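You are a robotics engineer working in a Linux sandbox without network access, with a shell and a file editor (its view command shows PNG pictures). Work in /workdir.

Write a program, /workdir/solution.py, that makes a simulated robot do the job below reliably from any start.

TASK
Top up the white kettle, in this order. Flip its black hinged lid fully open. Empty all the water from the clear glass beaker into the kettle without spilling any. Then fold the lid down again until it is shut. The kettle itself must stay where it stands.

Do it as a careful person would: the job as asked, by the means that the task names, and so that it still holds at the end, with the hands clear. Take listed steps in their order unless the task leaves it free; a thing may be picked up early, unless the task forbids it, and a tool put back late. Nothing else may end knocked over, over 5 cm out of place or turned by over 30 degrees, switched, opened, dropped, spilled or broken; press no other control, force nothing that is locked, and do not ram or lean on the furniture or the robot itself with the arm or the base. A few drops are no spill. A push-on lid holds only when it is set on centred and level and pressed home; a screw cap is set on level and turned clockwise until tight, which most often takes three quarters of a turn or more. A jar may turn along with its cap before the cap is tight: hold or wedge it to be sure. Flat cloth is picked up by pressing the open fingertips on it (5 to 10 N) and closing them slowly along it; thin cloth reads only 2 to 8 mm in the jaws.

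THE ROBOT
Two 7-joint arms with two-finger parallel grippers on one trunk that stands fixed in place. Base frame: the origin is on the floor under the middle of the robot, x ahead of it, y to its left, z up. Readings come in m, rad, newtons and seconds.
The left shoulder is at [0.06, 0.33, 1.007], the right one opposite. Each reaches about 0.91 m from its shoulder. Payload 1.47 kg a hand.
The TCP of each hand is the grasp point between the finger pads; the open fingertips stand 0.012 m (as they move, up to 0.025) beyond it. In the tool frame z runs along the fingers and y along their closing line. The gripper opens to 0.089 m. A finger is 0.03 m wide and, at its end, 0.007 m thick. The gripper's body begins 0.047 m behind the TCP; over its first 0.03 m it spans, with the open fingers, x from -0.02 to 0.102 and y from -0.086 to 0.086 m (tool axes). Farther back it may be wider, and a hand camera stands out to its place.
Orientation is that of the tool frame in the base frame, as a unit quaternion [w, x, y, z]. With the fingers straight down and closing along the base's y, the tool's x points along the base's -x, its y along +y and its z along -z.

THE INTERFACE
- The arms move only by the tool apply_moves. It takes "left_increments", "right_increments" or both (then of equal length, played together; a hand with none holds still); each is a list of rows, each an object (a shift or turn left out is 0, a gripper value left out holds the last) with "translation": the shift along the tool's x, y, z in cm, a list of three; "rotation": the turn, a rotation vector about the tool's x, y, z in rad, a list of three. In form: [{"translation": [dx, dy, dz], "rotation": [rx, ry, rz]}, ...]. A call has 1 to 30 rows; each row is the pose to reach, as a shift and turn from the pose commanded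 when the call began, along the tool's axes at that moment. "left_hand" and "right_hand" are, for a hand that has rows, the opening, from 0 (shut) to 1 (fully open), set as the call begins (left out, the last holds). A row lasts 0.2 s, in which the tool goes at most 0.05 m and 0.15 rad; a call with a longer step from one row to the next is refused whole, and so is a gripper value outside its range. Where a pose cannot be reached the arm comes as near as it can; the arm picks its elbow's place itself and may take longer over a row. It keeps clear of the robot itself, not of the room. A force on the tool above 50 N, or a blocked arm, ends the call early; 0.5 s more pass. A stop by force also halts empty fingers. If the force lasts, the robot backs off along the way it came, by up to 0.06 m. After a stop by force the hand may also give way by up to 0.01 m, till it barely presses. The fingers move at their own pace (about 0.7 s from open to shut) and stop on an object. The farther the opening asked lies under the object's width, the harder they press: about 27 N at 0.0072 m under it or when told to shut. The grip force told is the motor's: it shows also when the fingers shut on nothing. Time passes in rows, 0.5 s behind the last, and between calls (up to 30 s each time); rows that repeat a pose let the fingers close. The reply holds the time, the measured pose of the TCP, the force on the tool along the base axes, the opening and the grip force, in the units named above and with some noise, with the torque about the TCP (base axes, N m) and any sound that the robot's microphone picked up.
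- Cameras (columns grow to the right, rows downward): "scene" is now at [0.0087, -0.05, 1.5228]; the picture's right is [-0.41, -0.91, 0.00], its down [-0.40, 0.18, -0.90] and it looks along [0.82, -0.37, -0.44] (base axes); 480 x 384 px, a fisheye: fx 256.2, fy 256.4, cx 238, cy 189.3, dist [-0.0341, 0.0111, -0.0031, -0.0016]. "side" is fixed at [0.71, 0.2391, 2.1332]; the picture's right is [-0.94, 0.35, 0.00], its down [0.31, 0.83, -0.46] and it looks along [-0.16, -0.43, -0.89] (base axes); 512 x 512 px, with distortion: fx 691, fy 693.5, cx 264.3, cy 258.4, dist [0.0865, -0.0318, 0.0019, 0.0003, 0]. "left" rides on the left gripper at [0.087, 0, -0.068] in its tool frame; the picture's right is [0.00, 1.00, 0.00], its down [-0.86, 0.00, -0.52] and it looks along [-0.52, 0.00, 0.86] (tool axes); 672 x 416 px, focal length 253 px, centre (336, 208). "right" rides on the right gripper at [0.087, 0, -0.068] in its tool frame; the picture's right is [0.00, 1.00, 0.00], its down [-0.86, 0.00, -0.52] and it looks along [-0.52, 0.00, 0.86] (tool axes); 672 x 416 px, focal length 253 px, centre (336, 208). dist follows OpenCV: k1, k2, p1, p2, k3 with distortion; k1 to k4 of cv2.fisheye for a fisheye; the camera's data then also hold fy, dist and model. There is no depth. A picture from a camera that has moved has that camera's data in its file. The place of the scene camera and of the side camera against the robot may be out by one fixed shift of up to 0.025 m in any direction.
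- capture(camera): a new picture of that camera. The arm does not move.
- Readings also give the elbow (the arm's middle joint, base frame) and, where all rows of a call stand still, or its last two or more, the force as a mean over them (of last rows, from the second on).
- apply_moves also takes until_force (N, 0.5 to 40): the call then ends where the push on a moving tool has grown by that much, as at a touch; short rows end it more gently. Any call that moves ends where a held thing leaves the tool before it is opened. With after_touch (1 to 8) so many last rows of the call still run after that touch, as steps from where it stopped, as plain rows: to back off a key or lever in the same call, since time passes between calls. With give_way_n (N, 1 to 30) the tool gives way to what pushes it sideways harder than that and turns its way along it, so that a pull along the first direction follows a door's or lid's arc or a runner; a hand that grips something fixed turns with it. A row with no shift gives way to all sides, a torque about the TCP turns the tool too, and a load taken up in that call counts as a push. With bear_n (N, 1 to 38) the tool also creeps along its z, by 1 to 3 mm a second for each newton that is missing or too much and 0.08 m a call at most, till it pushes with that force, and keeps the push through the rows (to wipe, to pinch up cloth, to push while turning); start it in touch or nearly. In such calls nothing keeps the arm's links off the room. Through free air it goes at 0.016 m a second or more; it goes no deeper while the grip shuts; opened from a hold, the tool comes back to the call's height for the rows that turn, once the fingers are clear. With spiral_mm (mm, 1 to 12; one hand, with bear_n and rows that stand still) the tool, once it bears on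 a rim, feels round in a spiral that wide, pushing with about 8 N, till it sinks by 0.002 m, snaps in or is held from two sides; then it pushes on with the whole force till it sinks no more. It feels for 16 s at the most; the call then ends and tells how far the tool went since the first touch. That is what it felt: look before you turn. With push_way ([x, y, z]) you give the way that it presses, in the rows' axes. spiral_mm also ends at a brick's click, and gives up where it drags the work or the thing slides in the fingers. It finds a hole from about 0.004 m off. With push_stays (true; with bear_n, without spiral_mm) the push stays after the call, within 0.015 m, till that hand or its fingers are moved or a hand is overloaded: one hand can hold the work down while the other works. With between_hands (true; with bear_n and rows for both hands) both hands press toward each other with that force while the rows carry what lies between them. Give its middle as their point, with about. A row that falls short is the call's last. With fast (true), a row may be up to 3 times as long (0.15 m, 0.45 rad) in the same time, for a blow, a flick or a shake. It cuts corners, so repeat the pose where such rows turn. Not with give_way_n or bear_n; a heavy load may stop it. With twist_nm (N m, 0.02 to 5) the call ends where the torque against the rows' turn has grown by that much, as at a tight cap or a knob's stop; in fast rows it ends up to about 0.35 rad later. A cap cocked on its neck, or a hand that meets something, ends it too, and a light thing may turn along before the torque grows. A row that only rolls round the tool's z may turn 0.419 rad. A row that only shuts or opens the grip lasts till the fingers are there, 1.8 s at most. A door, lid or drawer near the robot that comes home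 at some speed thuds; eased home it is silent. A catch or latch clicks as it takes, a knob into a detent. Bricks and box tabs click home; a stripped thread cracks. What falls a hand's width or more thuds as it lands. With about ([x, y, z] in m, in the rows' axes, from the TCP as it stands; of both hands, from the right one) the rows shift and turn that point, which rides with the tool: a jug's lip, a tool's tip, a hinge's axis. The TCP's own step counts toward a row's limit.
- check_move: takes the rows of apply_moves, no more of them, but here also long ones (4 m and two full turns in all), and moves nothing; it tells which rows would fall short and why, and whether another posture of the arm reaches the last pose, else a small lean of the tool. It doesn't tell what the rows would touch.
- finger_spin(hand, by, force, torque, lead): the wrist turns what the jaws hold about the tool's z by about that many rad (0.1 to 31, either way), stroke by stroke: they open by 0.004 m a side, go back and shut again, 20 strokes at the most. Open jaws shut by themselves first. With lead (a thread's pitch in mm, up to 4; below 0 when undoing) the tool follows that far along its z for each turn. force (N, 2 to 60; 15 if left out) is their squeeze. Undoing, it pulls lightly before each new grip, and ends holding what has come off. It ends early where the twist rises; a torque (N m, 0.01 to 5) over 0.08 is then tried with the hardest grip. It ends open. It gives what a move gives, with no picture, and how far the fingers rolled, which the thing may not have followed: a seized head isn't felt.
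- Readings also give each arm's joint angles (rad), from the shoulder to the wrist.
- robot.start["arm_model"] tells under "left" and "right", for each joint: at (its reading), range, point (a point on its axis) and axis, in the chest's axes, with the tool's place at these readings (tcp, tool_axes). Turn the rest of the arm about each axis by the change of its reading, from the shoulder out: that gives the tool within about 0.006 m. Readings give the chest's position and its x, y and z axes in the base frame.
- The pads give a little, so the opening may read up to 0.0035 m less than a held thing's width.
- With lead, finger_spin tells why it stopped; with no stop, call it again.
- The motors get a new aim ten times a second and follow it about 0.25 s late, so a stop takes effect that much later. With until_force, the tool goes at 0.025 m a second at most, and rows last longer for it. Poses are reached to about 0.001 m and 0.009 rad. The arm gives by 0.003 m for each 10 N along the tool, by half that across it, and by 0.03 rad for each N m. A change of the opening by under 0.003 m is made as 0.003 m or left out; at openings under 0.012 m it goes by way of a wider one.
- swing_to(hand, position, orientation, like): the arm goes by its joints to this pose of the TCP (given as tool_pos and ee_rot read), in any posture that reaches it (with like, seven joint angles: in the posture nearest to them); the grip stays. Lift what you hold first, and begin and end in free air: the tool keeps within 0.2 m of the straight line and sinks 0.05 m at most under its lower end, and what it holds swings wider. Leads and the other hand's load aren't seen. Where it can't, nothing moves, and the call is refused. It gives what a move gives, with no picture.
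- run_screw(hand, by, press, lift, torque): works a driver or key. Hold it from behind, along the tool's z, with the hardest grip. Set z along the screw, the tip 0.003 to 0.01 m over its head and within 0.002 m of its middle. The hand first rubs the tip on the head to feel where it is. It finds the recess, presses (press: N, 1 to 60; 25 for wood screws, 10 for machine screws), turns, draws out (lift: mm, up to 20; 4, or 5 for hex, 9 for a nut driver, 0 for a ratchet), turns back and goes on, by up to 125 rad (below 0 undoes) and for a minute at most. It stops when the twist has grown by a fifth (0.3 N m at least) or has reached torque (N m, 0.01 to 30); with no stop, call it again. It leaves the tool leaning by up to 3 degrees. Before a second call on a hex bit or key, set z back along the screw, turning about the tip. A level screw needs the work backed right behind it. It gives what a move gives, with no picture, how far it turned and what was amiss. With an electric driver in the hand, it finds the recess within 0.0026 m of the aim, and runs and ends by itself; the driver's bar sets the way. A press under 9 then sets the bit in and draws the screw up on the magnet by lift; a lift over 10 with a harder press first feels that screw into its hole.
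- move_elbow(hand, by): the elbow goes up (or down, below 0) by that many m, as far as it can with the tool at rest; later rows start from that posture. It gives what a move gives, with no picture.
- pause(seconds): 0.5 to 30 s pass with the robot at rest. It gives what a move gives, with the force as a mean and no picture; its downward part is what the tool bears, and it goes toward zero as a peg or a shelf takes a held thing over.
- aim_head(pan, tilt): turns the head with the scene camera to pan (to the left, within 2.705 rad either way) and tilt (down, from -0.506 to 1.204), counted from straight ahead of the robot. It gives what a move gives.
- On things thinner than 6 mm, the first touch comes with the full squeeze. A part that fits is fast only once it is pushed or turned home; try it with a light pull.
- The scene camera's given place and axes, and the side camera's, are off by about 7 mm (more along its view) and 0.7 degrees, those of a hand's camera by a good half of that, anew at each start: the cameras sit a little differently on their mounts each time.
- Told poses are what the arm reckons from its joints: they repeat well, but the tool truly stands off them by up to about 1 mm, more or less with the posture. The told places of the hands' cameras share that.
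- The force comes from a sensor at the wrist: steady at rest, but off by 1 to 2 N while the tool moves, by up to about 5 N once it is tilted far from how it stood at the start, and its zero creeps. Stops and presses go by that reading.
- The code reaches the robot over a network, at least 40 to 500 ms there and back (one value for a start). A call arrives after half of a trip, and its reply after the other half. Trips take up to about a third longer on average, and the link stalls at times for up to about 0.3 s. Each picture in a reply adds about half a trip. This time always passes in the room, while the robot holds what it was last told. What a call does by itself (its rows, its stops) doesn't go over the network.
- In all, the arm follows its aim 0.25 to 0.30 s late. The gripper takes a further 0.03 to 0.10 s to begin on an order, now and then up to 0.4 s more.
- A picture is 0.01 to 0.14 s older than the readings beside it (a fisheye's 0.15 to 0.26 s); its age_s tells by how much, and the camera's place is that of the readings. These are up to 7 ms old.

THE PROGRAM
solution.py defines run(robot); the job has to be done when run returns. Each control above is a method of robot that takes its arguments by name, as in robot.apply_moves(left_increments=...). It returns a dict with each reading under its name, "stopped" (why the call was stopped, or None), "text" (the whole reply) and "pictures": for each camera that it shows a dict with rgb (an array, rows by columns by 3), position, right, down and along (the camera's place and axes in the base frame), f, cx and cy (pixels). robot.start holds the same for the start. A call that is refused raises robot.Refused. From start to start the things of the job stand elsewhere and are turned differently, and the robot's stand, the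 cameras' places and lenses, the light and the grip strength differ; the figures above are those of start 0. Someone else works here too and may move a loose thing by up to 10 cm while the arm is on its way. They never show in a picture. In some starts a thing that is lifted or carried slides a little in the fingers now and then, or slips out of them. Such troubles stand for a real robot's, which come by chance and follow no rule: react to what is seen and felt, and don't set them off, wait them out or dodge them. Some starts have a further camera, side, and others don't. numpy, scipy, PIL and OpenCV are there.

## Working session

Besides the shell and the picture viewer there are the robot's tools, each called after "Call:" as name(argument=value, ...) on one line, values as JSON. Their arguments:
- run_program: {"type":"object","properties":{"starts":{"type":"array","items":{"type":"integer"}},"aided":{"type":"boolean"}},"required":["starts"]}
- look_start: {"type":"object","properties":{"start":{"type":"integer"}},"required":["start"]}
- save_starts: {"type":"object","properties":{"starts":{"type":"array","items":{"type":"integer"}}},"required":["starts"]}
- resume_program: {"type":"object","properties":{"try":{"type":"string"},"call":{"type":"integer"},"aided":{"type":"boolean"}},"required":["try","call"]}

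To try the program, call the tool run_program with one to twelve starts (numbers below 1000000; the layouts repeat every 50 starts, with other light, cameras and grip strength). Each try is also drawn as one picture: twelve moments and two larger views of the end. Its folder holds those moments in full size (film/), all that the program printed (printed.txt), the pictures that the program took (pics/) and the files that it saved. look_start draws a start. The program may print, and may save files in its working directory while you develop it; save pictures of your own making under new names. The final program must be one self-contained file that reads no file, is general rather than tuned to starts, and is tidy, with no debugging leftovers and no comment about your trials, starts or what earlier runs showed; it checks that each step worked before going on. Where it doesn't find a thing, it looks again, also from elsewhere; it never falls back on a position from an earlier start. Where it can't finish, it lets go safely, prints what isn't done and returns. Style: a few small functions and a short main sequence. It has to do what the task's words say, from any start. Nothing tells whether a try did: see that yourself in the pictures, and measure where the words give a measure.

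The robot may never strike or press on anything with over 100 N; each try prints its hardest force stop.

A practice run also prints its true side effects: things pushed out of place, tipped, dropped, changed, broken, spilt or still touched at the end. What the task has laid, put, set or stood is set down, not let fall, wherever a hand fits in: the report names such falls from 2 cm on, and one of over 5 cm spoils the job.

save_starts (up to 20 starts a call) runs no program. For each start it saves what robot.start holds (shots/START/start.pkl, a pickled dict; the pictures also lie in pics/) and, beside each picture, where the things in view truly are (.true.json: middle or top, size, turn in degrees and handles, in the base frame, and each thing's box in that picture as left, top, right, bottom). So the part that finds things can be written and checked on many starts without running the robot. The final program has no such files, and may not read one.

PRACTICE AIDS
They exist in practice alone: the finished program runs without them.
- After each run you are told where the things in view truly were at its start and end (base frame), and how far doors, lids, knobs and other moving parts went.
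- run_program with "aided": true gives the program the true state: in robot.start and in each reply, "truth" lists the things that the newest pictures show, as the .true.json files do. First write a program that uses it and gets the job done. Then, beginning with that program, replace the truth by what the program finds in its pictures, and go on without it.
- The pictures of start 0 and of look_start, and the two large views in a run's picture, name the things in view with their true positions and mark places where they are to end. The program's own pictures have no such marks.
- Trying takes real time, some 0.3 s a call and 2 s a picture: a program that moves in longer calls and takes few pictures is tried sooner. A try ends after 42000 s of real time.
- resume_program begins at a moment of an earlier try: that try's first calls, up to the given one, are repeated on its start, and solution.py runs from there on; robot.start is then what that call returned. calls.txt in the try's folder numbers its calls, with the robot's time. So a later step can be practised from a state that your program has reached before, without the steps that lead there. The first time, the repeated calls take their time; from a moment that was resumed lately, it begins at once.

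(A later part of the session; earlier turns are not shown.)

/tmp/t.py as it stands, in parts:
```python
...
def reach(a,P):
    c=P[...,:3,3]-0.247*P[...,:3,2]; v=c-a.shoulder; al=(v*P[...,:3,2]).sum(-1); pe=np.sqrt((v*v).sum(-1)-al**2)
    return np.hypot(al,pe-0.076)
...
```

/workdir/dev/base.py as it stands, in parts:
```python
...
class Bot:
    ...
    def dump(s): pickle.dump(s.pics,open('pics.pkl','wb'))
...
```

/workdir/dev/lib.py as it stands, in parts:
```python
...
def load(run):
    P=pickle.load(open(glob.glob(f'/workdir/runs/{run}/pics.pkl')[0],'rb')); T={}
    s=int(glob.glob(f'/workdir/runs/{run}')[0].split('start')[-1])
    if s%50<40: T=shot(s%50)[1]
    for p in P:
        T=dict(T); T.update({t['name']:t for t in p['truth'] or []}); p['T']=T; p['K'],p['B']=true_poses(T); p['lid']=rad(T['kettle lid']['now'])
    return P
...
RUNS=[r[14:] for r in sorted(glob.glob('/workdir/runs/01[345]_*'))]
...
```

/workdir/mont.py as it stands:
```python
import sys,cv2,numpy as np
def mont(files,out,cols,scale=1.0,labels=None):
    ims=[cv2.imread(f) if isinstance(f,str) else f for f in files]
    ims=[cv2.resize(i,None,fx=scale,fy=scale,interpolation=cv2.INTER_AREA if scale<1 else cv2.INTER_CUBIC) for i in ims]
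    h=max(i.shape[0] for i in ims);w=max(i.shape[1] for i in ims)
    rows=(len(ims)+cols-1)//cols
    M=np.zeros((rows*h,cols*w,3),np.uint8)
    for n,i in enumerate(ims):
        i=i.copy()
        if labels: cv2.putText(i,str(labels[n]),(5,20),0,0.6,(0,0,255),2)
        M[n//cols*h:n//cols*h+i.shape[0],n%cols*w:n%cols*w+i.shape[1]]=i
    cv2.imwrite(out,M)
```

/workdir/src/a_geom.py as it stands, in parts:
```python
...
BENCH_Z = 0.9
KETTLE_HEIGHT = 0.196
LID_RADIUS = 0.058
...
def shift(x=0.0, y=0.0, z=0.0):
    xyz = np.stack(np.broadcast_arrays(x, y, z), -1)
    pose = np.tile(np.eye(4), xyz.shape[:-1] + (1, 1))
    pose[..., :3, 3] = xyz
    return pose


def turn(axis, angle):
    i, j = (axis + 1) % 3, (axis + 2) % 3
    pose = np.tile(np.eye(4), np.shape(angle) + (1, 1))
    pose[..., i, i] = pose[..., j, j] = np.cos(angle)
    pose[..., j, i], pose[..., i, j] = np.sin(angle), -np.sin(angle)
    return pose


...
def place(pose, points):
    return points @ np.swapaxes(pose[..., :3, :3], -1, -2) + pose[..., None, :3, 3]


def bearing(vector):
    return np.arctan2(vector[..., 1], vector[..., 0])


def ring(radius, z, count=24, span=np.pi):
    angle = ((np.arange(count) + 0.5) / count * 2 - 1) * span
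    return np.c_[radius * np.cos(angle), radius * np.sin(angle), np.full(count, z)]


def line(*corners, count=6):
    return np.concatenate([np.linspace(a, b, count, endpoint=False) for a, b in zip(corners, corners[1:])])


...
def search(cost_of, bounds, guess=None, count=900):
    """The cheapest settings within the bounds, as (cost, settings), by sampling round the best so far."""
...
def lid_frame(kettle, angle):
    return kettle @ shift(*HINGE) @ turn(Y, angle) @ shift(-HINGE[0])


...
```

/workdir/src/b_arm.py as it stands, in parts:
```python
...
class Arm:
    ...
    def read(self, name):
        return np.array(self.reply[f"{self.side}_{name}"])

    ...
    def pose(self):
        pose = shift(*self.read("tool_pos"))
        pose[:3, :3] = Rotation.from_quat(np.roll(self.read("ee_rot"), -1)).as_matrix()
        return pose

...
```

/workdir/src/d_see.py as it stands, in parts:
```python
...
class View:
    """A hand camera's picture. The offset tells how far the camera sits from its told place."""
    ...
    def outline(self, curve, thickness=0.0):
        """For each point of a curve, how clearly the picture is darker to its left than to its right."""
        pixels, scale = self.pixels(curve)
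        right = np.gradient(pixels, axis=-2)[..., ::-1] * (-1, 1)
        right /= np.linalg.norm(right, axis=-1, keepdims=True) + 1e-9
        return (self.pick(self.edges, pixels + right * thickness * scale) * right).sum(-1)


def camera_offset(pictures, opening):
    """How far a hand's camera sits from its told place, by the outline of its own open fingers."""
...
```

```bash
cd /workdir && cat dev/lib.py && cat dev/dbg.py && cat mk.sh && cat dev/e5.py && cat dev/e7.py && ls dev runs
```

```text
import sys,glob,pickle,json,time
sys.path.insert(0,'/workdir')
for f in sorted(glob.glob('/workdir/src/[a-y]_*.py')): exec(compile(open(f).read(),f,'exec'))
from mont import mont
np.set_printoptions(precision=3,suppress=True,linewidth=180)
def shot(s):
    d=pickle.load(open(f'/workdir/shots/{s}/start.pkl','rb')); T={}
    for f in glob.glob(f'/workdir/shots/{s}/pics/*.true.json'):
        for t in json.load(open(f))['things']: T[t['name']]=t
    return d,T
def true_poses(T):
    l=T['kettle lid']; yaw=rad(T['kettle']['yaw']); p=np.array(l['pivot'])
    k=shift(p[0],p[1],0.9)@turn(Z,yaw)@shift(-HINGE[0]); b=T['glass beaker']['centre']
    return k,shift(b[0],b[1],b[2]+0.046)
class Fake:
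    def __init__(s,d): s.start=d
def load(run):
    P=pickle.load(open(glob.glob(f'/workdir/runs/{run}/pics.pkl')[0],'rb')); T={}
    s=int(glob.glob(f'/workdir/runs/{run}')[0].split('start')[-1])
    if s%50<40: T=shot(s%50)[1]
    for p in P:
        T=dict(T); T.update({t['name']:t for t in p['truth'] or []}); p['T']=T; p['K'],p['B']=true_poses(T); p['lid']=rad(T['kettle lid']['now'])
    return P
def proj(p,X):
    d=np.asarray(X)-p['position']; x=d@p['right'];y=d@p['down'];z=d@p['along']
    return np.stack([p['cx']+p['f']*x/z,p['cy']+p['f']*y/z],-1)
def rect(p,frame,xs,ys):
    """picture resampled on the plane z=0 of frame"""
    g=np.stack(np.meshgrid(xs,ys),-1); pts=place(frame,np.c_[g.reshape(-1,2),np.zeros(g[...,0].size)]); uv=proj(p,pts).reshape(g.shape).astype(np.float32)-0.5
    return cv2.remap(p['rgb'][:,:,::-1].copy(),uv[...,0],uv[...,1],cv2.INTER_CUBIC)
def crop(p,X,size,out=160,stretch=True):
    u=proj(p,X); half=size*p['f']/((X-p['position'])@p['along']); z=out/2/half
    M=np.array([[z,0,-z*(u[0]-0.5-half)],[0,z,-z*(u[1]-0.5-half)]]); im=cv2.warpAffine(p['rgb'][:,:,::-1].copy(),M,(out,out),flags=cv2.INTER_CUBIC)
    if stretch:
        w=np.percentile(im.reshape(-1,3),70,axis=0)+1; im=np.clip((im/w-0.55)/0.55*255,0,255).astype(np.uint8)
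    return im,M
RUNS=[r[14:] for r in sorted(glob.glob('/workdir/runs/01[345]_*'))]
import os
def loadv(run):
    P=load(run); O={}
    for side in('left','right'):
        V=[p for p in P if p['tag']=='survey' and p['cam']==side]; O[side]=camera_offset(V,V[0]['opening'])[1]
    for p in P:
        p['offset']=O[p['cam']]; p['told']=p['position']; p['view']=View(p,O[p['cam']],p['opening']); p['position']=p['view'].pose[:3,3]
    return P
import pickle
PICS=[]
def cap(robot,c,tag='',arm=None):
    r=robot.capture(camera=c); p=dict(r['pictures'][c]); p['tag']=tag; p['cam']=c; p['truth']=r.get('truth')
    if arm is not None: p['tool']=arm.pose; p['opening']=float(arm.read('opening'))
    PICS.append(p); pickle.dump(PICS,open('pics.pkl','wb')); return p
def truth(r): return {x['name']:x for x in r['truth']}
def true_poses(T):
    l=T['kettle lid']; yaw=rad(T['kettle']['yaw']); p=np.array(l['pivot'])
    k=shift(p[0],p[1],0.9)@turn(Z,yaw)@shift(-HINGE[0]); b=T['glass beaker']['centre']
    return k,shift(b[0],b[1],b[2]+0.046)
np.set_printoptions(precision=3,suppress=True,linewidth=180)
#!/bin/bash
cd /workdir; (cat src/a_*.py src/b_*.py src/c_*.py dev/dbg.py dev/model39.py; echo "$2"; cat dev/$1.py) > solution.py; date +%T
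def overlook(arm, target, side=0.0):
    heading = bearing(target[:3, 3] - arm.shoulder) + side
    back = (1.38 - target[Z, 3]) / np.tan(rad(72))
    return shift(*target[:2, 3], 1.38) @ turn(Z, heading) @ shift(-back) @ aim(0, rad(41)) @ shift(-0.087, 0, 0.068)
import time
_sw=Arm.swing
def _sw2(self,j,g):
    r=_sw(self,j,g)
    if not r: print('SWING FAIL',self.side,j,self.read('joint angles'))
    return r
Arm.swing=_sw2
def run(robot):
    robot.start.setdefault('arm_model',MODEL)
    arms=[Arm(robot,s) for s in('left','right')]; T=truth(robot.start); out={'left':1,'right':-1}
    def look(a,tag):
        p=cap(robot,a.side,tag,a); T.update(truth(p)); return p
    pan=robot.start['head pan, tilt'][0]; work=0.7*np.array([np.cos(pan),np.sin(pan),0])
    for a in arms: a.park()
    for a in arms:
        o=out[a.side]; h0=np.clip(o*bearing(work-a.shoulder)-0.4,-0.75,1.0)
        for h in (h0+0.8,h0+0.4,h0):
            a.go_home(o*h); look(a,'survey')
        a.park()
    K,B=true_poses(T)
    def park(a): a.go_home(out[a.side]*1.0)
    for name,P in(('kettle',K@shift(z=0.2)),('beaker',B)):
        a=min(arms,key=lambda a:np.linalg.norm(a.shoulder-P[:3,3])); a.go_home(P)
        for side in(-0.5,0.5):
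            a.follow(overlook(a,P,side)); look(a,'over '+name)
        park(a)
    def lid(a0,a1):
        K,B=true_poses(T)
        R=[plan_lid(a,K,a0,a1,beaker_solids(B)) for a in arms]; i=np.argmin([r[0] for r in R]); a=arms[i]; st=R[i][1]
        print('lid',a.side,R[i][0],np.degrees(st[:3]),st[3])
        a.go_home(K); home=a.commanded; route=knob_route(home,K,st,a0)
        a.follow(legs(route[:3],6)); look(a,'near knob %d'%np.degrees(a0))
        K2,_=true_poses(T); 
        if np.abs(K2-K).max()>0.003: print('KETTLE MOVED',K2[:2,3]-K[:2,3]); K=K2; route=knob_route(home,K,st,a0)
        a.jaws(0.055); a.follow(route[3],0.012); print('grip',a.jaws(0.013),a.rest())
        H=lambda x:knob_hold(K,st,rad(x))
        if a1>0:
            F=[]
            for x in np.arange(0.5,7.1,0.5): a.play(H(x)[None]); F.append(a.read('wrist_force')[2]); 
            print('lift',np.array(F)); a.follow([H(x) for x in np.linspace(7,83,14)],0.012,0.08); print('open',a.rest())
        else:
            a.follow([H(x) for x in np.linspace(82,4,14)],0.012,0.08); F=[]
            for x in np.arange(3,-5.1,-0.5):
                a.play(H(x)[None]); F.append(a.read('wrist_force')[2])
                if 'click' in a.reply['text']: print('click at',x,a.reply.get('heard')); break
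            print('press',np.array(F))
        a.jaws(0.055); back=knob_route(home,K,st,a1)[::-1]
        a.follow(back[1],0.015); a.follow(legs(back[1:],6)); a.jaws(JAW_SPAN); look(a,'home after %d'%np.degrees(a1)); print(T['kettle lid']['now'])
        a.follow(overlook(a,K@shift(z=0.2))); look(a,'over after %d'%np.degrees(a1)); park(a)
    lid(0,LID_OPEN)
    K,B=true_poses(T)
    R=[plan_grasp(a,B,K,[]) for a in arms]; i=np.argmin([r[0] for r in R]); a=arms[i]; x=R[i][1]; print('grasp',a.side,R[i][0],np.degrees(x[:5]),x[5:])
    a.go_home(B); home=a.commanded; look(a,'home beaker'); turned,grip=grasp(a,B,*x[:2]); route=grasp_route(home,turned@grip)
    a.follow(legs(route[:3],6)); print('f near',a.rest()); look(a,'near beaker'); _,B2=true_poses(T)
    if np.abs(B2-B).max()>0.003:
        print('BEAKER MOVED',B2[:2,3]-B[:2,3]); B=B2; turned,grip=grasp(a,B,*x[:2]); route=grasp_route(home,turned@grip); a.follow(route[2]); look(a,'near beaker')
    a.follow(route[3],0.015); f0=a.rest(); look(a,'at beaker'); print('f at',f0,'grip',a.jaws(0.055),a.rest(),a.read('finger_force'))
    stops=carry_route(a,turned,K,x[2:]); a.follow(shift(z=0.015)@a.commanded,0.008); print('weight',a.rest(1)-f0); look(a,'lifted')
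    a.follow(stops[1]@grip,0.02); a.follow(legs(stops[1:3],6)@grip,0.02,0.08); look(a,'carried'); print(T['glass beaker'])
    a.follow(legs(stops[2:0:-1],6)@grip,0.02,0.08); a.follow(shift(z=0.012)@turned@grip,0.02); look(a,'back'); print(T['glass beaker']); a.rest()
    print('touch',a.feel(shift(z=-0.008)@turned@grip,2),a.pose[2,3]-(turned@grip)[2,3]); a.jaws(JAW_SPAN)
    a.follow(route[2],0.015); look(a,'released'); a.follow(legs(route[2::-1],6)); park(a)
    lid(LID_OPEN,0)
    print('time',a.reply['time_s'])
def overlook(arm, target, side=0.0):
    heading = bearing(target[:3, 3] - arm.shoulder) + side
    back = (1.38 - target[Z, 3]) / np.tan(rad(72))
    return shift(*target[:2, 3], 1.38) @ turn(Z, heading) @ shift(-back) @ aim(0, rad(41)) @ shift(-0.087, 0, 0.068)
import time
_sw=Arm.swing
def _sw2(self,j,g):
    r=_sw(self,j,g)
    if not r: print('SWING FAIL',self.side,j,self.read('joint angles'))
    return r
Arm.swing=_sw2
def run(robot):
    robot.start.setdefault('arm_model',MODEL)
    arms=[Arm(robot,s) for s in('left','right')]; T=truth(robot.start); out={'left':1,'right':-1}
    def look(a,tag):
        p=cap(robot,a.side,tag,a); T.update(truth(p)); return p
    pan=robot.start['head pan, tilt'][0]; work=0.7*np.array([np.cos(pan),np.sin(pan),0])
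    for a in arms: a.park()
    for a in arms:
        o=out[a.side]; h0=np.clip(o*bearing(work-a.shoulder)-0.4,-0.75,1.0)
        for h in (h0+0.8,h0+0.4,h0):
            a.go_home(o*h); look(a,'survey')
        a.park()
    K,B=true_poses(T)
    def park(a): a.go_home(out[a.side]*1.0)
    for name,P in(('kettle',K@shift(z=0.2)),('beaker',B)):
        a=min(arms,key=lambda a:np.linalg.norm(a.shoulder-P[:3,3])); a.go_home(P)
        for side in(-0.5,0.5):
            a.follow(overlook(a,P,side)); look(a,'over '+name)
        park(a)
    def lid(a0,a1):
        K,B=true_poses(T)
        R=[plan_lid(a,K,a0,a1,beaker_solids(B)) for a in arms]; i=np.argmin([r[0] for r in R]); a=arms[i]; st=R[i][1]
        print('lid',a.side,R[i][0],np.degrees(st[:3]),st[3])
        a.go_home(K); home=a.commanded; route=knob_route(home,K,st,a0)
        a.follow(legs(route[:3],6)); look(a,'near knob %d'%np.degrees(a0))
        K2,_=true_poses(T); 
        if np.abs(K2-K).max()>0.003: print('KETTLE MOVED',K2[:2,3]-K[:2,3]); K=K2; route=knob_route(home,K,st,a0)
        a.jaws(0.055); a.follow(route[3],0.012); print('grip',a.jaws(0.013),a.rest())
        H=lambda x:knob_hold(K,st,rad(x))
        if a1>0:
            F=[]
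            for x in np.arange(0.5,7.1,0.5): a.play(H(x)[None]); F.append(a.read('wrist_force')[2]); 
            print('lift',np.array(F)); a.follow([H(x) for x in np.linspace(7,83,14)],0.012,0.08); print('open',a.rest())
        else:
            a.follow([H(x) for x in np.linspace(82,4,14)],0.012,0.08); F=[]
            for x in np.arange(3,-5.1,-0.5):
                a.play(H(x)[None]); F.append(a.read('wrist_force')[2])
                if 'click' in a.reply['text']: print('click at',x,a.reply.get('heard')); break
            print('press',np.array(F))
        a.jaws(0.055); back=knob_route(home,K,st,a1)[::-1]
        a.follow(back[1],0.015); a.follow(legs(back[1:],6)); a.jaws(JAW_SPAN); look(a,'home after %d'%np.degrees(a1)); print(T['kettle lid']['now'])
        a.follow(overlook(a,K@shift(z=0.2))); look(a,'over after %d'%np.degrees(a1)); park(a)
    lid(0,LID_OPEN)
    K,B=true_poses(T)
    R=[plan_grasp(a,B,K,[]) for a in arms]; i=np.argmin([r[0] for r in R]); a=arms[i]; x=R[i][1]; print('grasp',a.side,R[i][0],np.degrees(x[:5]),x[5:])
    a.go_home(B); home=a.commanded; look(a,'home beaker'); turned,grip=grasp(a,B,*x[:2]); route=grasp_route(home,turned@grip)
    a.follow(legs(route[:3],6)); print('f near',a.rest()); look(a,'near beaker'); _,B2=true_poses(T)
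    if np.abs(B2-B).max()>0.003:
        print('BEAKER MOVED',B2[:2,3]-B[:2,3]); B=B2; turned,grip=grasp(a,B,*x[:2]); route=grasp_route(home,turned@grip); a.follow(route[2]); look(a,'near beaker')
    a.follow(route[3],0.015); f0=a.rest(); look(a,'at beaker'); print('f at',f0,'grip',a.jaws(0.055),a.rest(),a.read('finger_force'))
    stops=carry_route(a,turned,K,x[2:]); a.follow(shift(z=0.015)@a.commanded,0.008); print('weight',a.rest(1)-f0); look(a,'lifted')
    a.follow(stops[1]@grip,0.02); a.follow(legs(stops[1:3],6)@grip,0.02,0.08); look(a,'carried'); print(T['glass beaker'])
    def regrip(grip):
        want=a.pose@np.linalg.inv(grip); c=np.array(T['glass beaker']['centre']); off=c-(want@shift(z=-0.046))[:3,3]; print('off',off)
        return np.linalg.inv(shift(*off)@want)@a.pose
    grip=regrip(grip); st=x[2:]
    a.follow(legs(stops[2:],6)@grip,0.015,0.06); f1=a.rest(1); look(a,'first'); print(T['glass beaker'])
    n=15; t0=a.reply['time_s']; ok=a.play(np.array([tipped(a,K,st,t)@grip for t in np.linspace(FIRST_TILT,FULL_TILT,n+1)[1:]])); print('poured',ok,a.reply['time_s']-t0,a.reply.get('heard'),a.read('joint angles'))
    a.rest(2.5); look(a,'tipped'); print(T['glass beaker'])
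    a.follow([tipped(a,K,st,t)@grip for t in np.linspace(FULL_TILT,FIRST_TILT,12)]); print('lost',a.rest(1)-f1); look(a,'first again')
    a.follow(legs(stops[:0:-1],6)@grip,0.03,0.1); a.follow(shift(z=0.02)@turned@grip,0.02); look(a,'back'); print(T['glass beaker']); print('empty',a.rest(1)-f0)
    print('touch',a.feel(shift(z=-0.012)@turned@grip,2),a.pose[2,3]-(turned@grip)[2,3]); a.jaws(JAW_SPAN)
    a.follow(route[2],0.015); look(a,'released'); a.follow(legs(route[2::-1],6)); park(a)
    lid(LID_OPEN,0)
    print('time',a.reply['time_s'])
dev:
base.py
dbg.py
e1.py
e2.py
e3.py
e4.py
e5.py
e6.py
e7.py
e8.py
kin.py
lib.py
model39.py
tcal.py
tplan.py
ttwo.py
vis.py

runs:
003_start0
004_start0
005_start7
006_start7
007_start7
008_start39
009_start39
010_start39
011_start1
011_start17
012_start17
013_start1
013_start17
014_start0
014_start13
014_start2
014_start20
014_start21
014_start28
014_start33
014_start36
014_start37
014_start4
014_start6
014_start7
015_start10
015_start11
015_start15
015_start18
015_start22
015_start25
015_start27
015_start29
015_start30
015_start32
015_start38
015_start8
016_start10
```

```bash
cd /workdir && export OMP_NUM_THREADS=1 && cat mont.py && cat > dev/cache.py <<'E'
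from lib import *
D={}
for run in RUNS:
    P=load(run); O={}
    for side in('left','right'):
        V=[p for p in P if p['tag']=='survey' and p['cam']==side]; O[side]=camera_offset(V,V[0]['opening'])[1]
    D[run]=O
pickle.dump(D,open('/workdir/dev/offs.pkl','wb'))
E
cd dev && time python cache.py && python - <<'E'
import re
s=open('lib.py').read()
s=s[:s.index('def loadv')]+'''OFFS=pickle.load(open('/workdir/dev/offs.pkl','rb'))
def loadv(run,tags=None):
    P=load(run)
    if run not in OFFS:
        OFFS[run]={}
        for side in('left','right'):
            V=[p for p in P if p['tag']=='survey' and p['cam']==side]; OFFS[run][side]=camera_offset(V,V[0]['opening'])[1]
    O=OFFS[run]
    if tags: P=[p for p in P if any(p['tag'].startswith(t) for t in tags)]
    for p in P:
        p['offset']=O[p['cam']]; p['told']=p['position']; p['view']=View(p,O[p['cam']],p['opening']); p['position']=p['view'].pose[:3,3]
    return P
'''
open('lib.py','w').write(s)
E
python - <<'E'
from lib import *
for run in ['014_start7','015_start29']:
    P=loadv(run)
    ims=[]
    for p in P[:10]+[p for p in P if p['tag'] in('near knob 0','over after 82')]:
        im=p['rgb'][:,:,::-1].copy(); cv2.putText(im,p['tag']+' '+p['cam'],(5,20),0,0.6,(0,0,255),2); ims.append(im)
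    cv2.imwrite(f'/workdir/v/{run}.png',np.vstack([np.hstack(ims[i:i+3]) for i in range(0,12,3)]))
E
```

```text
import sys,cv2,numpy as np
def mont(files,out,cols,scale=1.0,labels=None):
    ims=[cv2.imread(f) if isinstance(f,str) else f for f in files]
    ims=[cv2.resize(i,None,fx=scale,fy=scale,interpolation=cv2.INTER_AREA if scale<1 else cv2.INTER_CUBIC) for i in ims]
    h=max(i.shape[0] for i in ims);w=max(i.shape[1] for i in ims)
    rows=(len(ims)+cols-1)//cols
    M=np.zeros((rows*h,cols*w,3),np.uint8)
    for n,i in enumerate(ims):
        i=i.copy()
        if labels: cv2.putText(i,str(labels[n]),(5,20),0,0.6,(0,0,255),2)
        M[n//cols*h:n//cols*h+i.shape[0],n%cols*w:n%cols*w+i.shape[1]]=i
    cv2.imwrite(out,M)
real	0m6.658s
user	0m4.560s
sys	0m0.721s
```

View /workdir/v/014_start7.png

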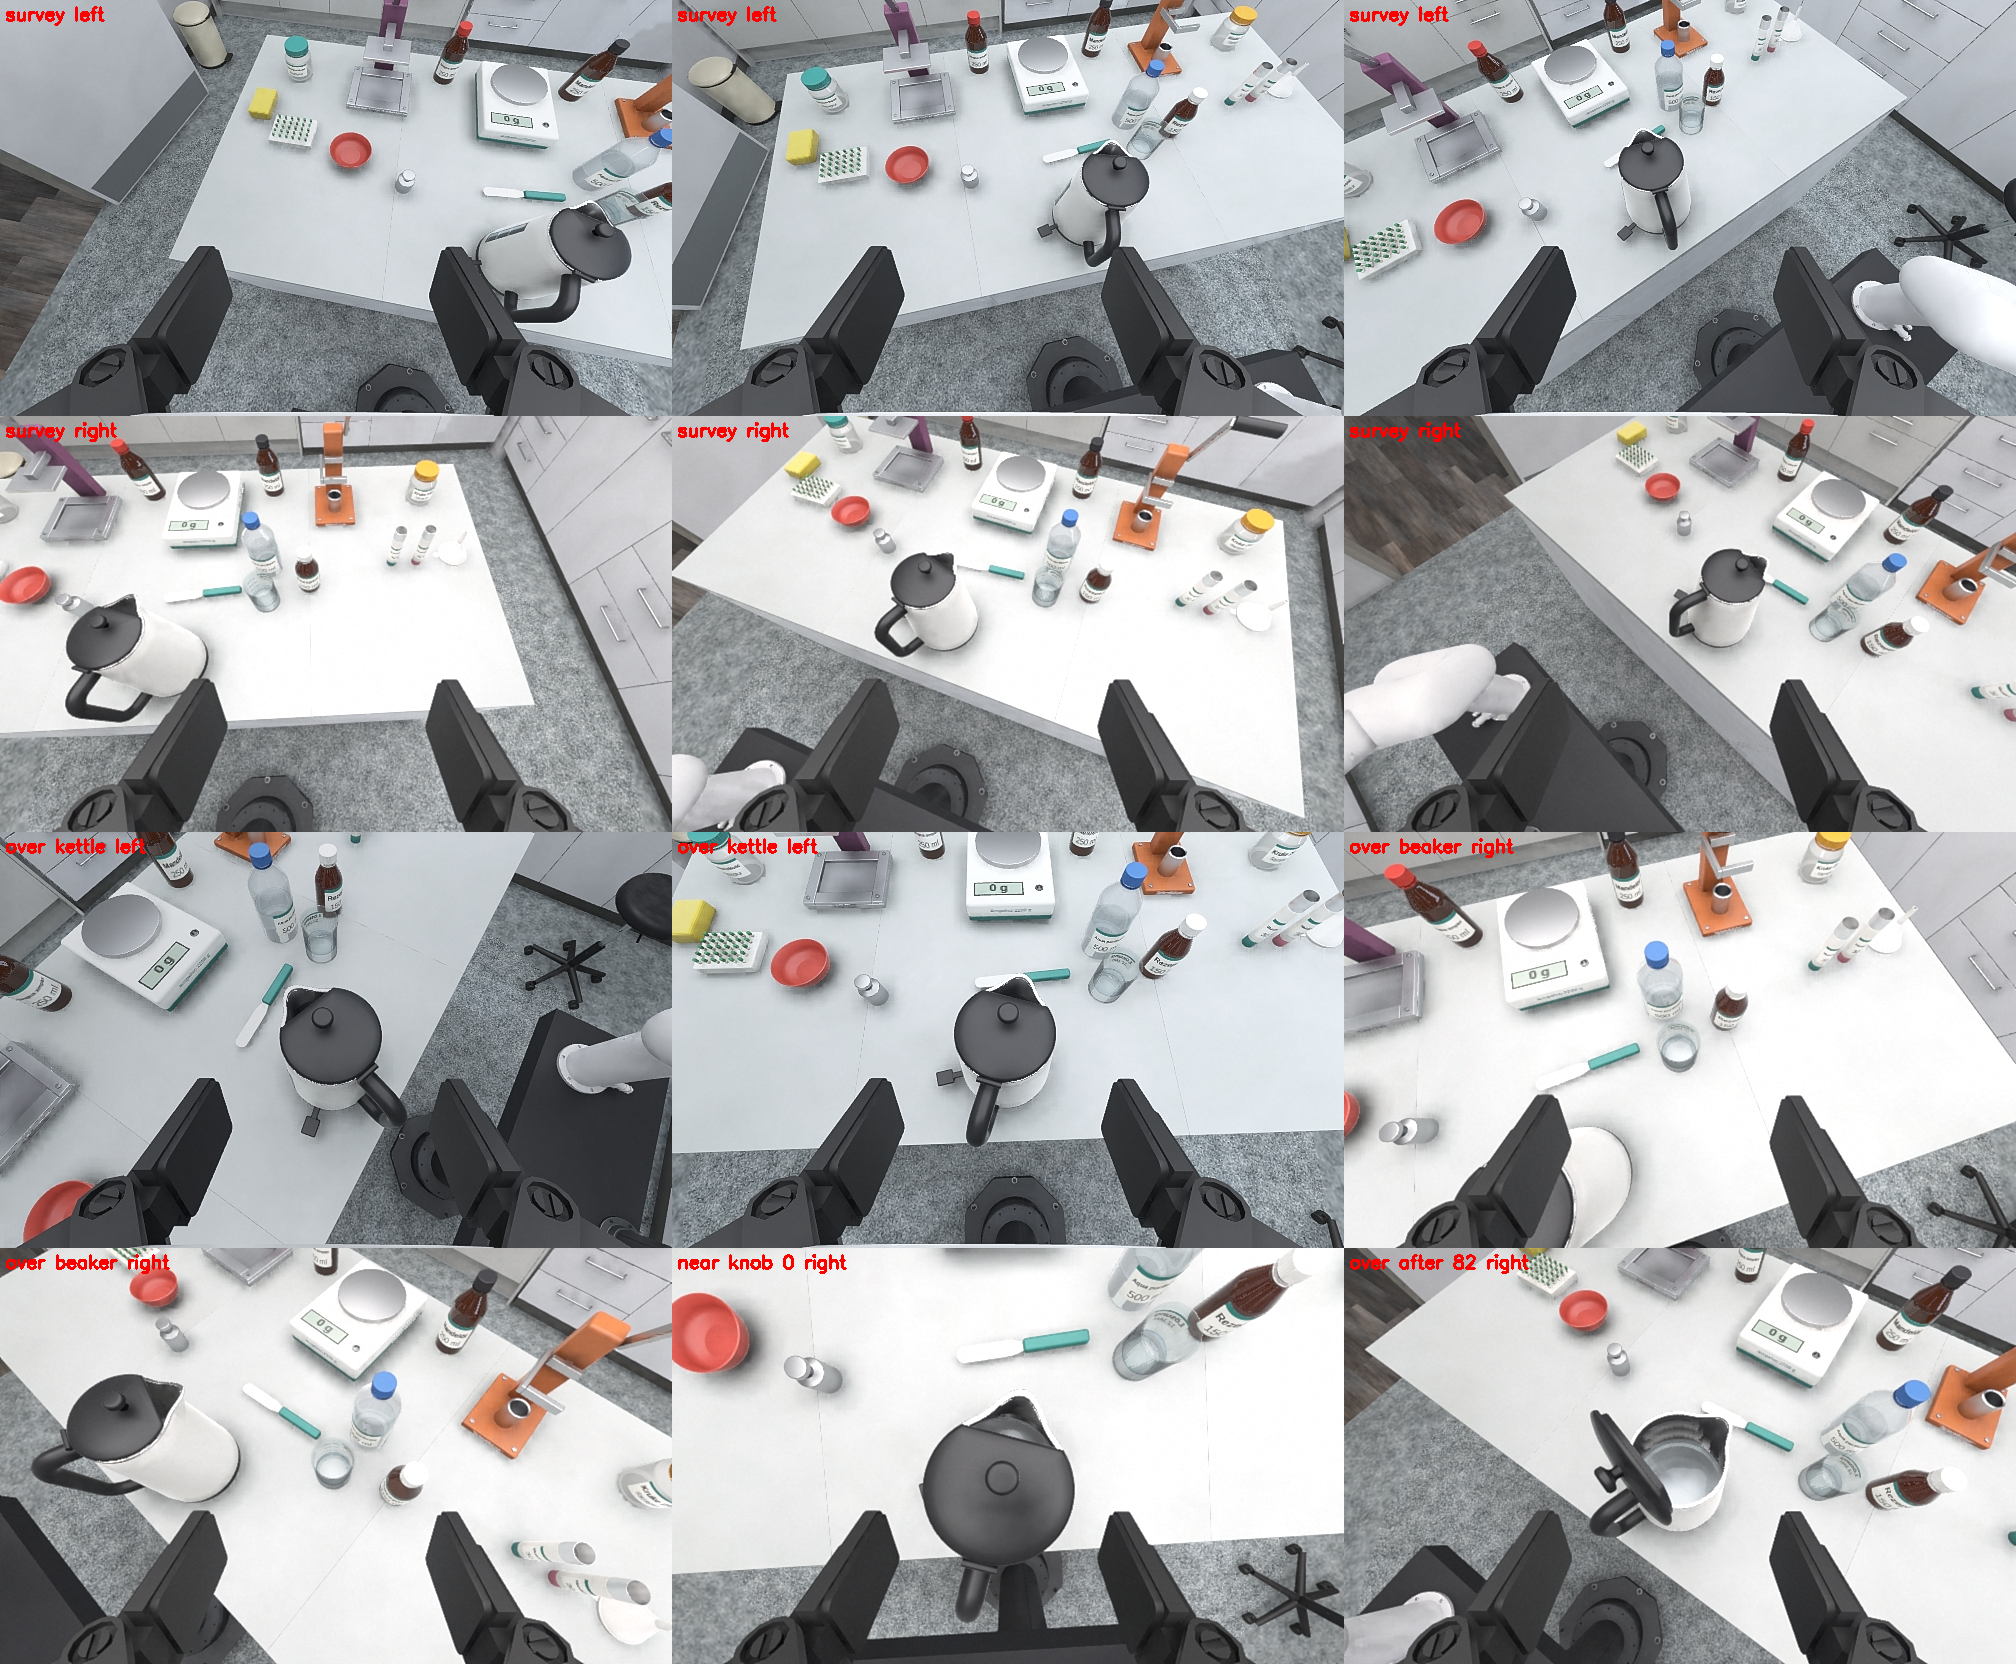

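```bash
cd /workdir && export OMP_NUM_THREADS=1 && cat > src/e_find.py <<'E'
def bench_grid(step):
    """Level frames on the bench, all round the robot's reach."""
    x, y = np.mgrid[-0.4:1.1:step, -1.1:1.1:step]
    return shift(x, y, BENCH_Z)


def peaks(grid, score, count):
    """The frames of the grid where the score has its highest local maxima."""
    top = score == ndimage.maximum_filter(score, 5)
    return grid[top][np.argsort(-score[top])[:count]]


def kettle_match(view, kettle, lid_angle):
    """How well the picture shows the dark mouth, spout, handle and lid of a kettle that stands like this."""
    spout = line((-0.046, 0.034, 0.196), (-0.077, 0, 0.196), (-0.046, -0.034, 0.196))
    handle = line((0.072, 0, 0.184), (0.098, 0, 0.185), (0.115, 0, 0.177), (0.121, 0, 0.155), (0.124, 0, 0.07), count=4)
    lid = lid_frame(kettle, lid_angle)
    top_seen = np.sign(((view.pose[:3, 3] - lid[..., :3, 3]) * lid[..., :3, Z]).sum(-1, keepdims=True))
    rim = place(lid, ring(LID_RADIUS - 0.002, -0.001, 32, 2.4))
    rim = np.where(top_seen[..., None] > 0, rim, rim[..., ::-1, :])
    parts = [view.outline(place(kettle, spout)), view.outline(rim, 0.002),
             view.outline(place(kettle, handle), 0.0115), view.outline(place(kettle, handle[::-1]), 0.0115)]
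    return np.concatenate(parts, -1).mean(-1)


def fit_kettle(views, near, reach, turning, lid_angle=0.0):
    """The kettle's pose within reach and turning of the given one, as (match, pose)."""
    def pose_of(settings):
        return near @ shift(*settings[:2]) @ turn(Z, settings[2])

    cost, best = search(lambda settings: -np.mean([kettle_match(view, pose_of(settings), lid_angle) for view in views], 0),
                        [(-reach, reach), (-reach, reach), (-turning, turning)], np.zeros(3))
    return -cost, pose_of(best)


def find_kettle(views):
    grid = bench_grid(0.008)
    disc = ring(LID_RADIUS, KETTLE_HEIGHT, 16)
    score = np.sum([view.outline(place(grid, disc)).mean(-1) for view in views], 0)
    return [fit_kettle(views, near, 0.015, np.pi) for near in peaks(grid, score, 3)]
E
cat > dev/tk.py <<'E'
from lib import *
def err(K,T): 
    d=np.linalg.inv(T)@K; return np.r_[d[:2,3]*1000,np.degrees(bearing(d[:3,0]))]
E=[]
for run in RUNS:
    P=loadv(run,['survey','over kettle','near knob 0']); V=lambda t:[p['view'] for p in P if p['tag']==t]
    t=time.time(); R=find_kettle(V('survey')); t=time.time()-t; m,K=max(R,key=lambda r:r[0]); T=P[0]['K']
    m2,K2=fit_kettle(V('survey')+V('over kettle'),K,0.01,0.15); m3,K3=fit_kettle(V('over kettle'),K,0.01,0.15); m4,K4=fit_kettle(V('near knob 0')[:1],K,0.01,0.15)
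    E.append([err(k,T) for k in(K,K2,K3,K4)])
    print(run,'%.1fs'%t,np.array([r[0] for r in R]).round(2),err(K,T).round(1),'%.2f'%m2,err(K2,T).round(1),'%.2f'%m3,err(K3,T).round(1),'%.2f'%m4,err(K4,T).round(1))
print(np.mean(E,0),np.std(E,0),sep='\n')
E
cd dev && time python tk.py
```

```text
013_start1 1.4s [0.41 0.14 0.13] [0.1 1.  0.1] 0.44 [ 0.3  0.5 -0.1] 0.58 [ 0.6 -0.2  0.1] 0.42 [-1.7 -0.4 -1.7]
013_start17 1.3s [0.09 0.08 0.08] [-5.  -0.8  1.5] 0.23 [-4.9 -0.4  0. ] 0.66 [-4.7  0.1 -0.3] 0.51 [-1.8  0.6  0.6]
014_start0 1.3s [0.5  0.15 0.13] [-0.1 -0.3 -0.5] 0.52 [-0.6 -0.1 -0.5] 0.57 [-0.9 -0.2 -0.4] 0.44 [-1.1 -1.8 -0.2]
014_start13 1.3s [0.63 0.16 0.16] [-2.3 -1.   0.2] 0.62 [-2.2 -0.8  0.1] 0.63 [-2.3 -0.2 -0.3] 0.59 [-0.4 -1.  -0.3]
014_start2 1.4s [0.47 0.15 0.14] [-4.3 -0.8  0.7] 0.48 [-5.  -1.2  0.6] 0.52 [-5.  -1.5  0.4] 0.61 [-2.4  0.2  0.2]
014_start20 1.4s [0.51 0.16 0.13] [-6.6  0.9  0.1] 0.51 [-5.8  0.7  0.1] 0.52 [-5.3  0.4 -0.2] 0.65 [-4.8 -0.6 -0.2]
014_start21 1.3s [0.62 0.14 0.16] [ 2.9 -1.4  0.5] 0.59 [ 2.  -1.1  0.7] 0.60 [-0.1 -0.5  0.7] 0.51 [-0.3 -0.1  0.4]
014_start28 1.3s [0.48 0.12 0.11] [ 0.3 -0.3 -0.2] 0.50 [-0.6  0.2  0. ] 0.60 [-1.1  0.7  0.2] 0.50 [0.7 1.5 0.3]
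014_start33 1.3s [0.47 0.15 0.16] [-0.7  0.7 -0.8] 0.50 [-0.7  1.2 -0.4] 0.64 [-0.5  1.8 -0.3] 0.31 [-1.3 -0.6 -2.8]
014_start36 1.3s [0.47 0.13 0.12] [ 1.4 -0.8  0.7] 0.49 [-0.3 -0.8  0.1] 0.63 [-1.7 -0.4 -0.1] 0.30 [-3.   0.1  1.5]
014_start37 1.3s [0.59 0.12 0.11] [-4.1  1.8  0.2] 0.58 [-4.1  1.  -0.4] 0.68 [-3.9  0.  -0.3] 0.60 [-3.5 -0.2 -0.3]
014_start4 1.3s [0.43 0.13 0.14] [-2.5 -1.3  1.2] 0.47 [-2.9 -1.6  0.3] 0.59 [-2.9 -1.6  0.2] 0.54 [-1.3 -1.6 -0.2]
014_start6 1.3s [0.62 0.13 0.15] [-5.7 -0.2 -0.4] 0.61 [-4.9 -0.4 -0.2] 0.59 [-4.1 -0.6 -0. ] 0.57 [-4.2  0.1  0.6]
014_start7 1.3s [0.5  0.14 0.12] [-3.3 -0.   0.5] 0.49 [-4.3 -0.  -0. ] 0.50 [-5.1 -0.2 -0.3] 0.52 [-2.2  0.  -0.2]
015_start10 1.3s [0.59 0.14 0.14] [-2.1  3.7 -2.2] 0.57 [-2.9  3.  -1.8] 0.56 [-3.7  2.8 -1.5] 0.56 [-1.4  2.6 -1. ]
015_start11 1.3s [0.51 0.15 0.15] [-7.9 -2.2  0.5] 0.52 [-6.6 -1.3  0.2] 0.58 [-6.3 -1.3  0.4] 0.44 [-2.9  0.7  0.4]
015_start15 1.3s [0.63 0.14 0.14] [-3.2  0.   0. ] 0.62 [-3.2 -0.   0.2] 0.61 [-3.2 -0.1  0.3] 0.62 [-3.1 -0.4  0.1]
015_start18 1.3s [0.57 0.14 0.13] [-4.3 -2.1 -0.2] 0.57 [-3.6 -1.7 -0.3] 0.62 [-2.8 -1.5 -0.2] 0.65 [-3.3  1.1 -0.1]
015_start22 1.3s [0.46 0.13 0.11] [-1.2 -3.5 -1.3] 0.45 [-2.5  0.6 -1.4] 0.56 [-2.5  1.3 -0.5] 0.51 [-2.   1.  -0.2]
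015_start25 1.4s [0.44 0.14 0.13] [-1.8 -2.1  1.3] 0.48 [-1.8 -2.4  1.1] 0.63 [-1.9 -2.6  1. ] 0.60 [-0.1 -1.7  0.7]
015_start27 1.3s [0.55 0.14 0.14] [-0.   2.3 -0.8] 0.56 [-1.4  1.8 -1. ] 0.64 [-2.7  1.5 -1.4] 0.68 [-1.3  1.2 -0.7]
015_start29 1.4s [0.62 0.22 0.14] [-4.7 -0.1 -0.1] 0.62 [-4.7 -0.3 -0.1] 0.64 [-4.5 -0.4 -0.2] 0.57 [-4.3 -1.   0.3]
015_start30 1.4s [0.62 0.17 0.13] [-5.7  0.1 -0.1] 0.62 [-5.2  0.3 -0.3] 0.63 [-4.   0.7 -0.4] 0.39 [-2.6  1.2  0.9]
015_start32 1.4s [0.51 0.13 0.15] [-3.3 -0.9  0.9] 0.53 [-3.4 -1.   0.8] 0.59 [-3.1 -1.1  0.6] 0.63 [-4.3 -1.5  0.7]
015_start38 1.3s [0.35 0.18 0.16] [ -8.9  -1.3 177.5] 0.32 [ -7.8  -1.2 178.8] 0.27 [ -5.3  -0.6 180. ] 0.24 [  -1.8    1.4 -175.1]
015_start8 1.3s [0.62 0.17 0.14] [-3.  -1.4  0.2] 0.62 [-3.1 -1.2  0.2] 0.62 [-3.  -0.8  0.1] 0.54 [-2.1 -1.1 -0.2]
[[-2.934 -0.384  6.902]
 [-3.085 -0.23   6.812]
 [-3.076 -0.176  6.833]
 [-2.171 -0.006 -6.788]]
[[ 2.787  1.498 34.133]
 [ 2.235  1.173 34.413]
 [ 1.731  1.143 34.632]
 [ 1.377  1.111 33.68 ]]
real	0m50.395s
user	0m48.133s
sys	0m1.244s
```

```bash
cd /workdir/dev && export OMP_NUM_THREADS=1 && cat > sheet.py <<'E'
from lib import *
def sheet(P,out,cols=3,draw=None):
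    ims=[]
    for p in P:
        im=p['rgb'][:,:,::-1].copy(); cv2.putText(im,p['tag']+' '+p['cam'],(5,20),0,0.6,(0,0,255),2)
        if draw: draw(im,p)
        ims.append(im)
    mont(ims,f'/workdir/v/{out}.png',cols)
if __name__=='__main__':
    P=loadv(sys.argv[1],sys.argv[2].split(',')); sheet(P,'sheet')
E
python - <<'E'
from sheet import *
P=loadv('015_start38',['survey','over kettle','near knob 0']); sheet(P,'a')
P=loadv('013_start17',['survey','over kettle','near knob 0']); sheet(P,'b')
for run in RUNS:
    P=load(run); print(run, np.degrees(bearing(P[0]['K'][:3,0])).round(), P[0]['K'][:2,3], P[0]['T']['kettle lid'] if run==RUNS[0] else '')
E
```

```text
013_start1 -4.0 [0.62  0.078] {'name': 'kettle lid', 'centre': [0.62, 0.079, 1.099], 'handles': [[0.604, 0.079, 1.122]], 'moves': 'turns', 'axis': [0.07, 1.0, 0.0], 'pivot': [0.678, 0.074, 1.099], 'now': -0.0, 'shut_open': [0.0, 82.0]}
013_start17 -78.0 [0.152 0.638] 
014_start0 25.0 [ 0.595 -0.138] 
014_start13 79.0 [ 0.522 -0.019] 
014_start2 163.0 [0.593 0.133] 
014_start20 163.0 [0.717 0.232] 
014_start21 106.0 [ 0.614 -0.054] 
014_start28 -69.0 [0.598 0.365] 
014_start33 23.0 [0.673 0.249] 
014_start36 -14.0 [ 0.629 -0.107] 
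014_start37 144.0 [0.678 0.192] 
014_start4 69.0 [0.596 0.255] 
014_start6 -168.0 [ 0.659 -0.081] 
014_start7 162.0 [0.584 0.022] 
015_start10 -102.0 [0.666 0.202] 
015_start11 -179.0 [0.688 0.129] 
015_start15 -152.0 [ 0.626 -0.009] 
015_start18 -148.0 [ 0.601 -0.037] 
015_start22 -87.0 [0.649 0.154] 
015_start25 109.0 [0.592 0.238] 
015_start27 -114.0 [0.594 0.177] 
015_start29 -145.0 [0.67  0.207] 
015_start30 178.0 [ 0.648 -0.007] 
015_start32 164.0 [0.685 0.172] 
015_start38 170.0 [0.718 0.061] 
015_start8 105.0 [ 0.613 -0.014] 
```

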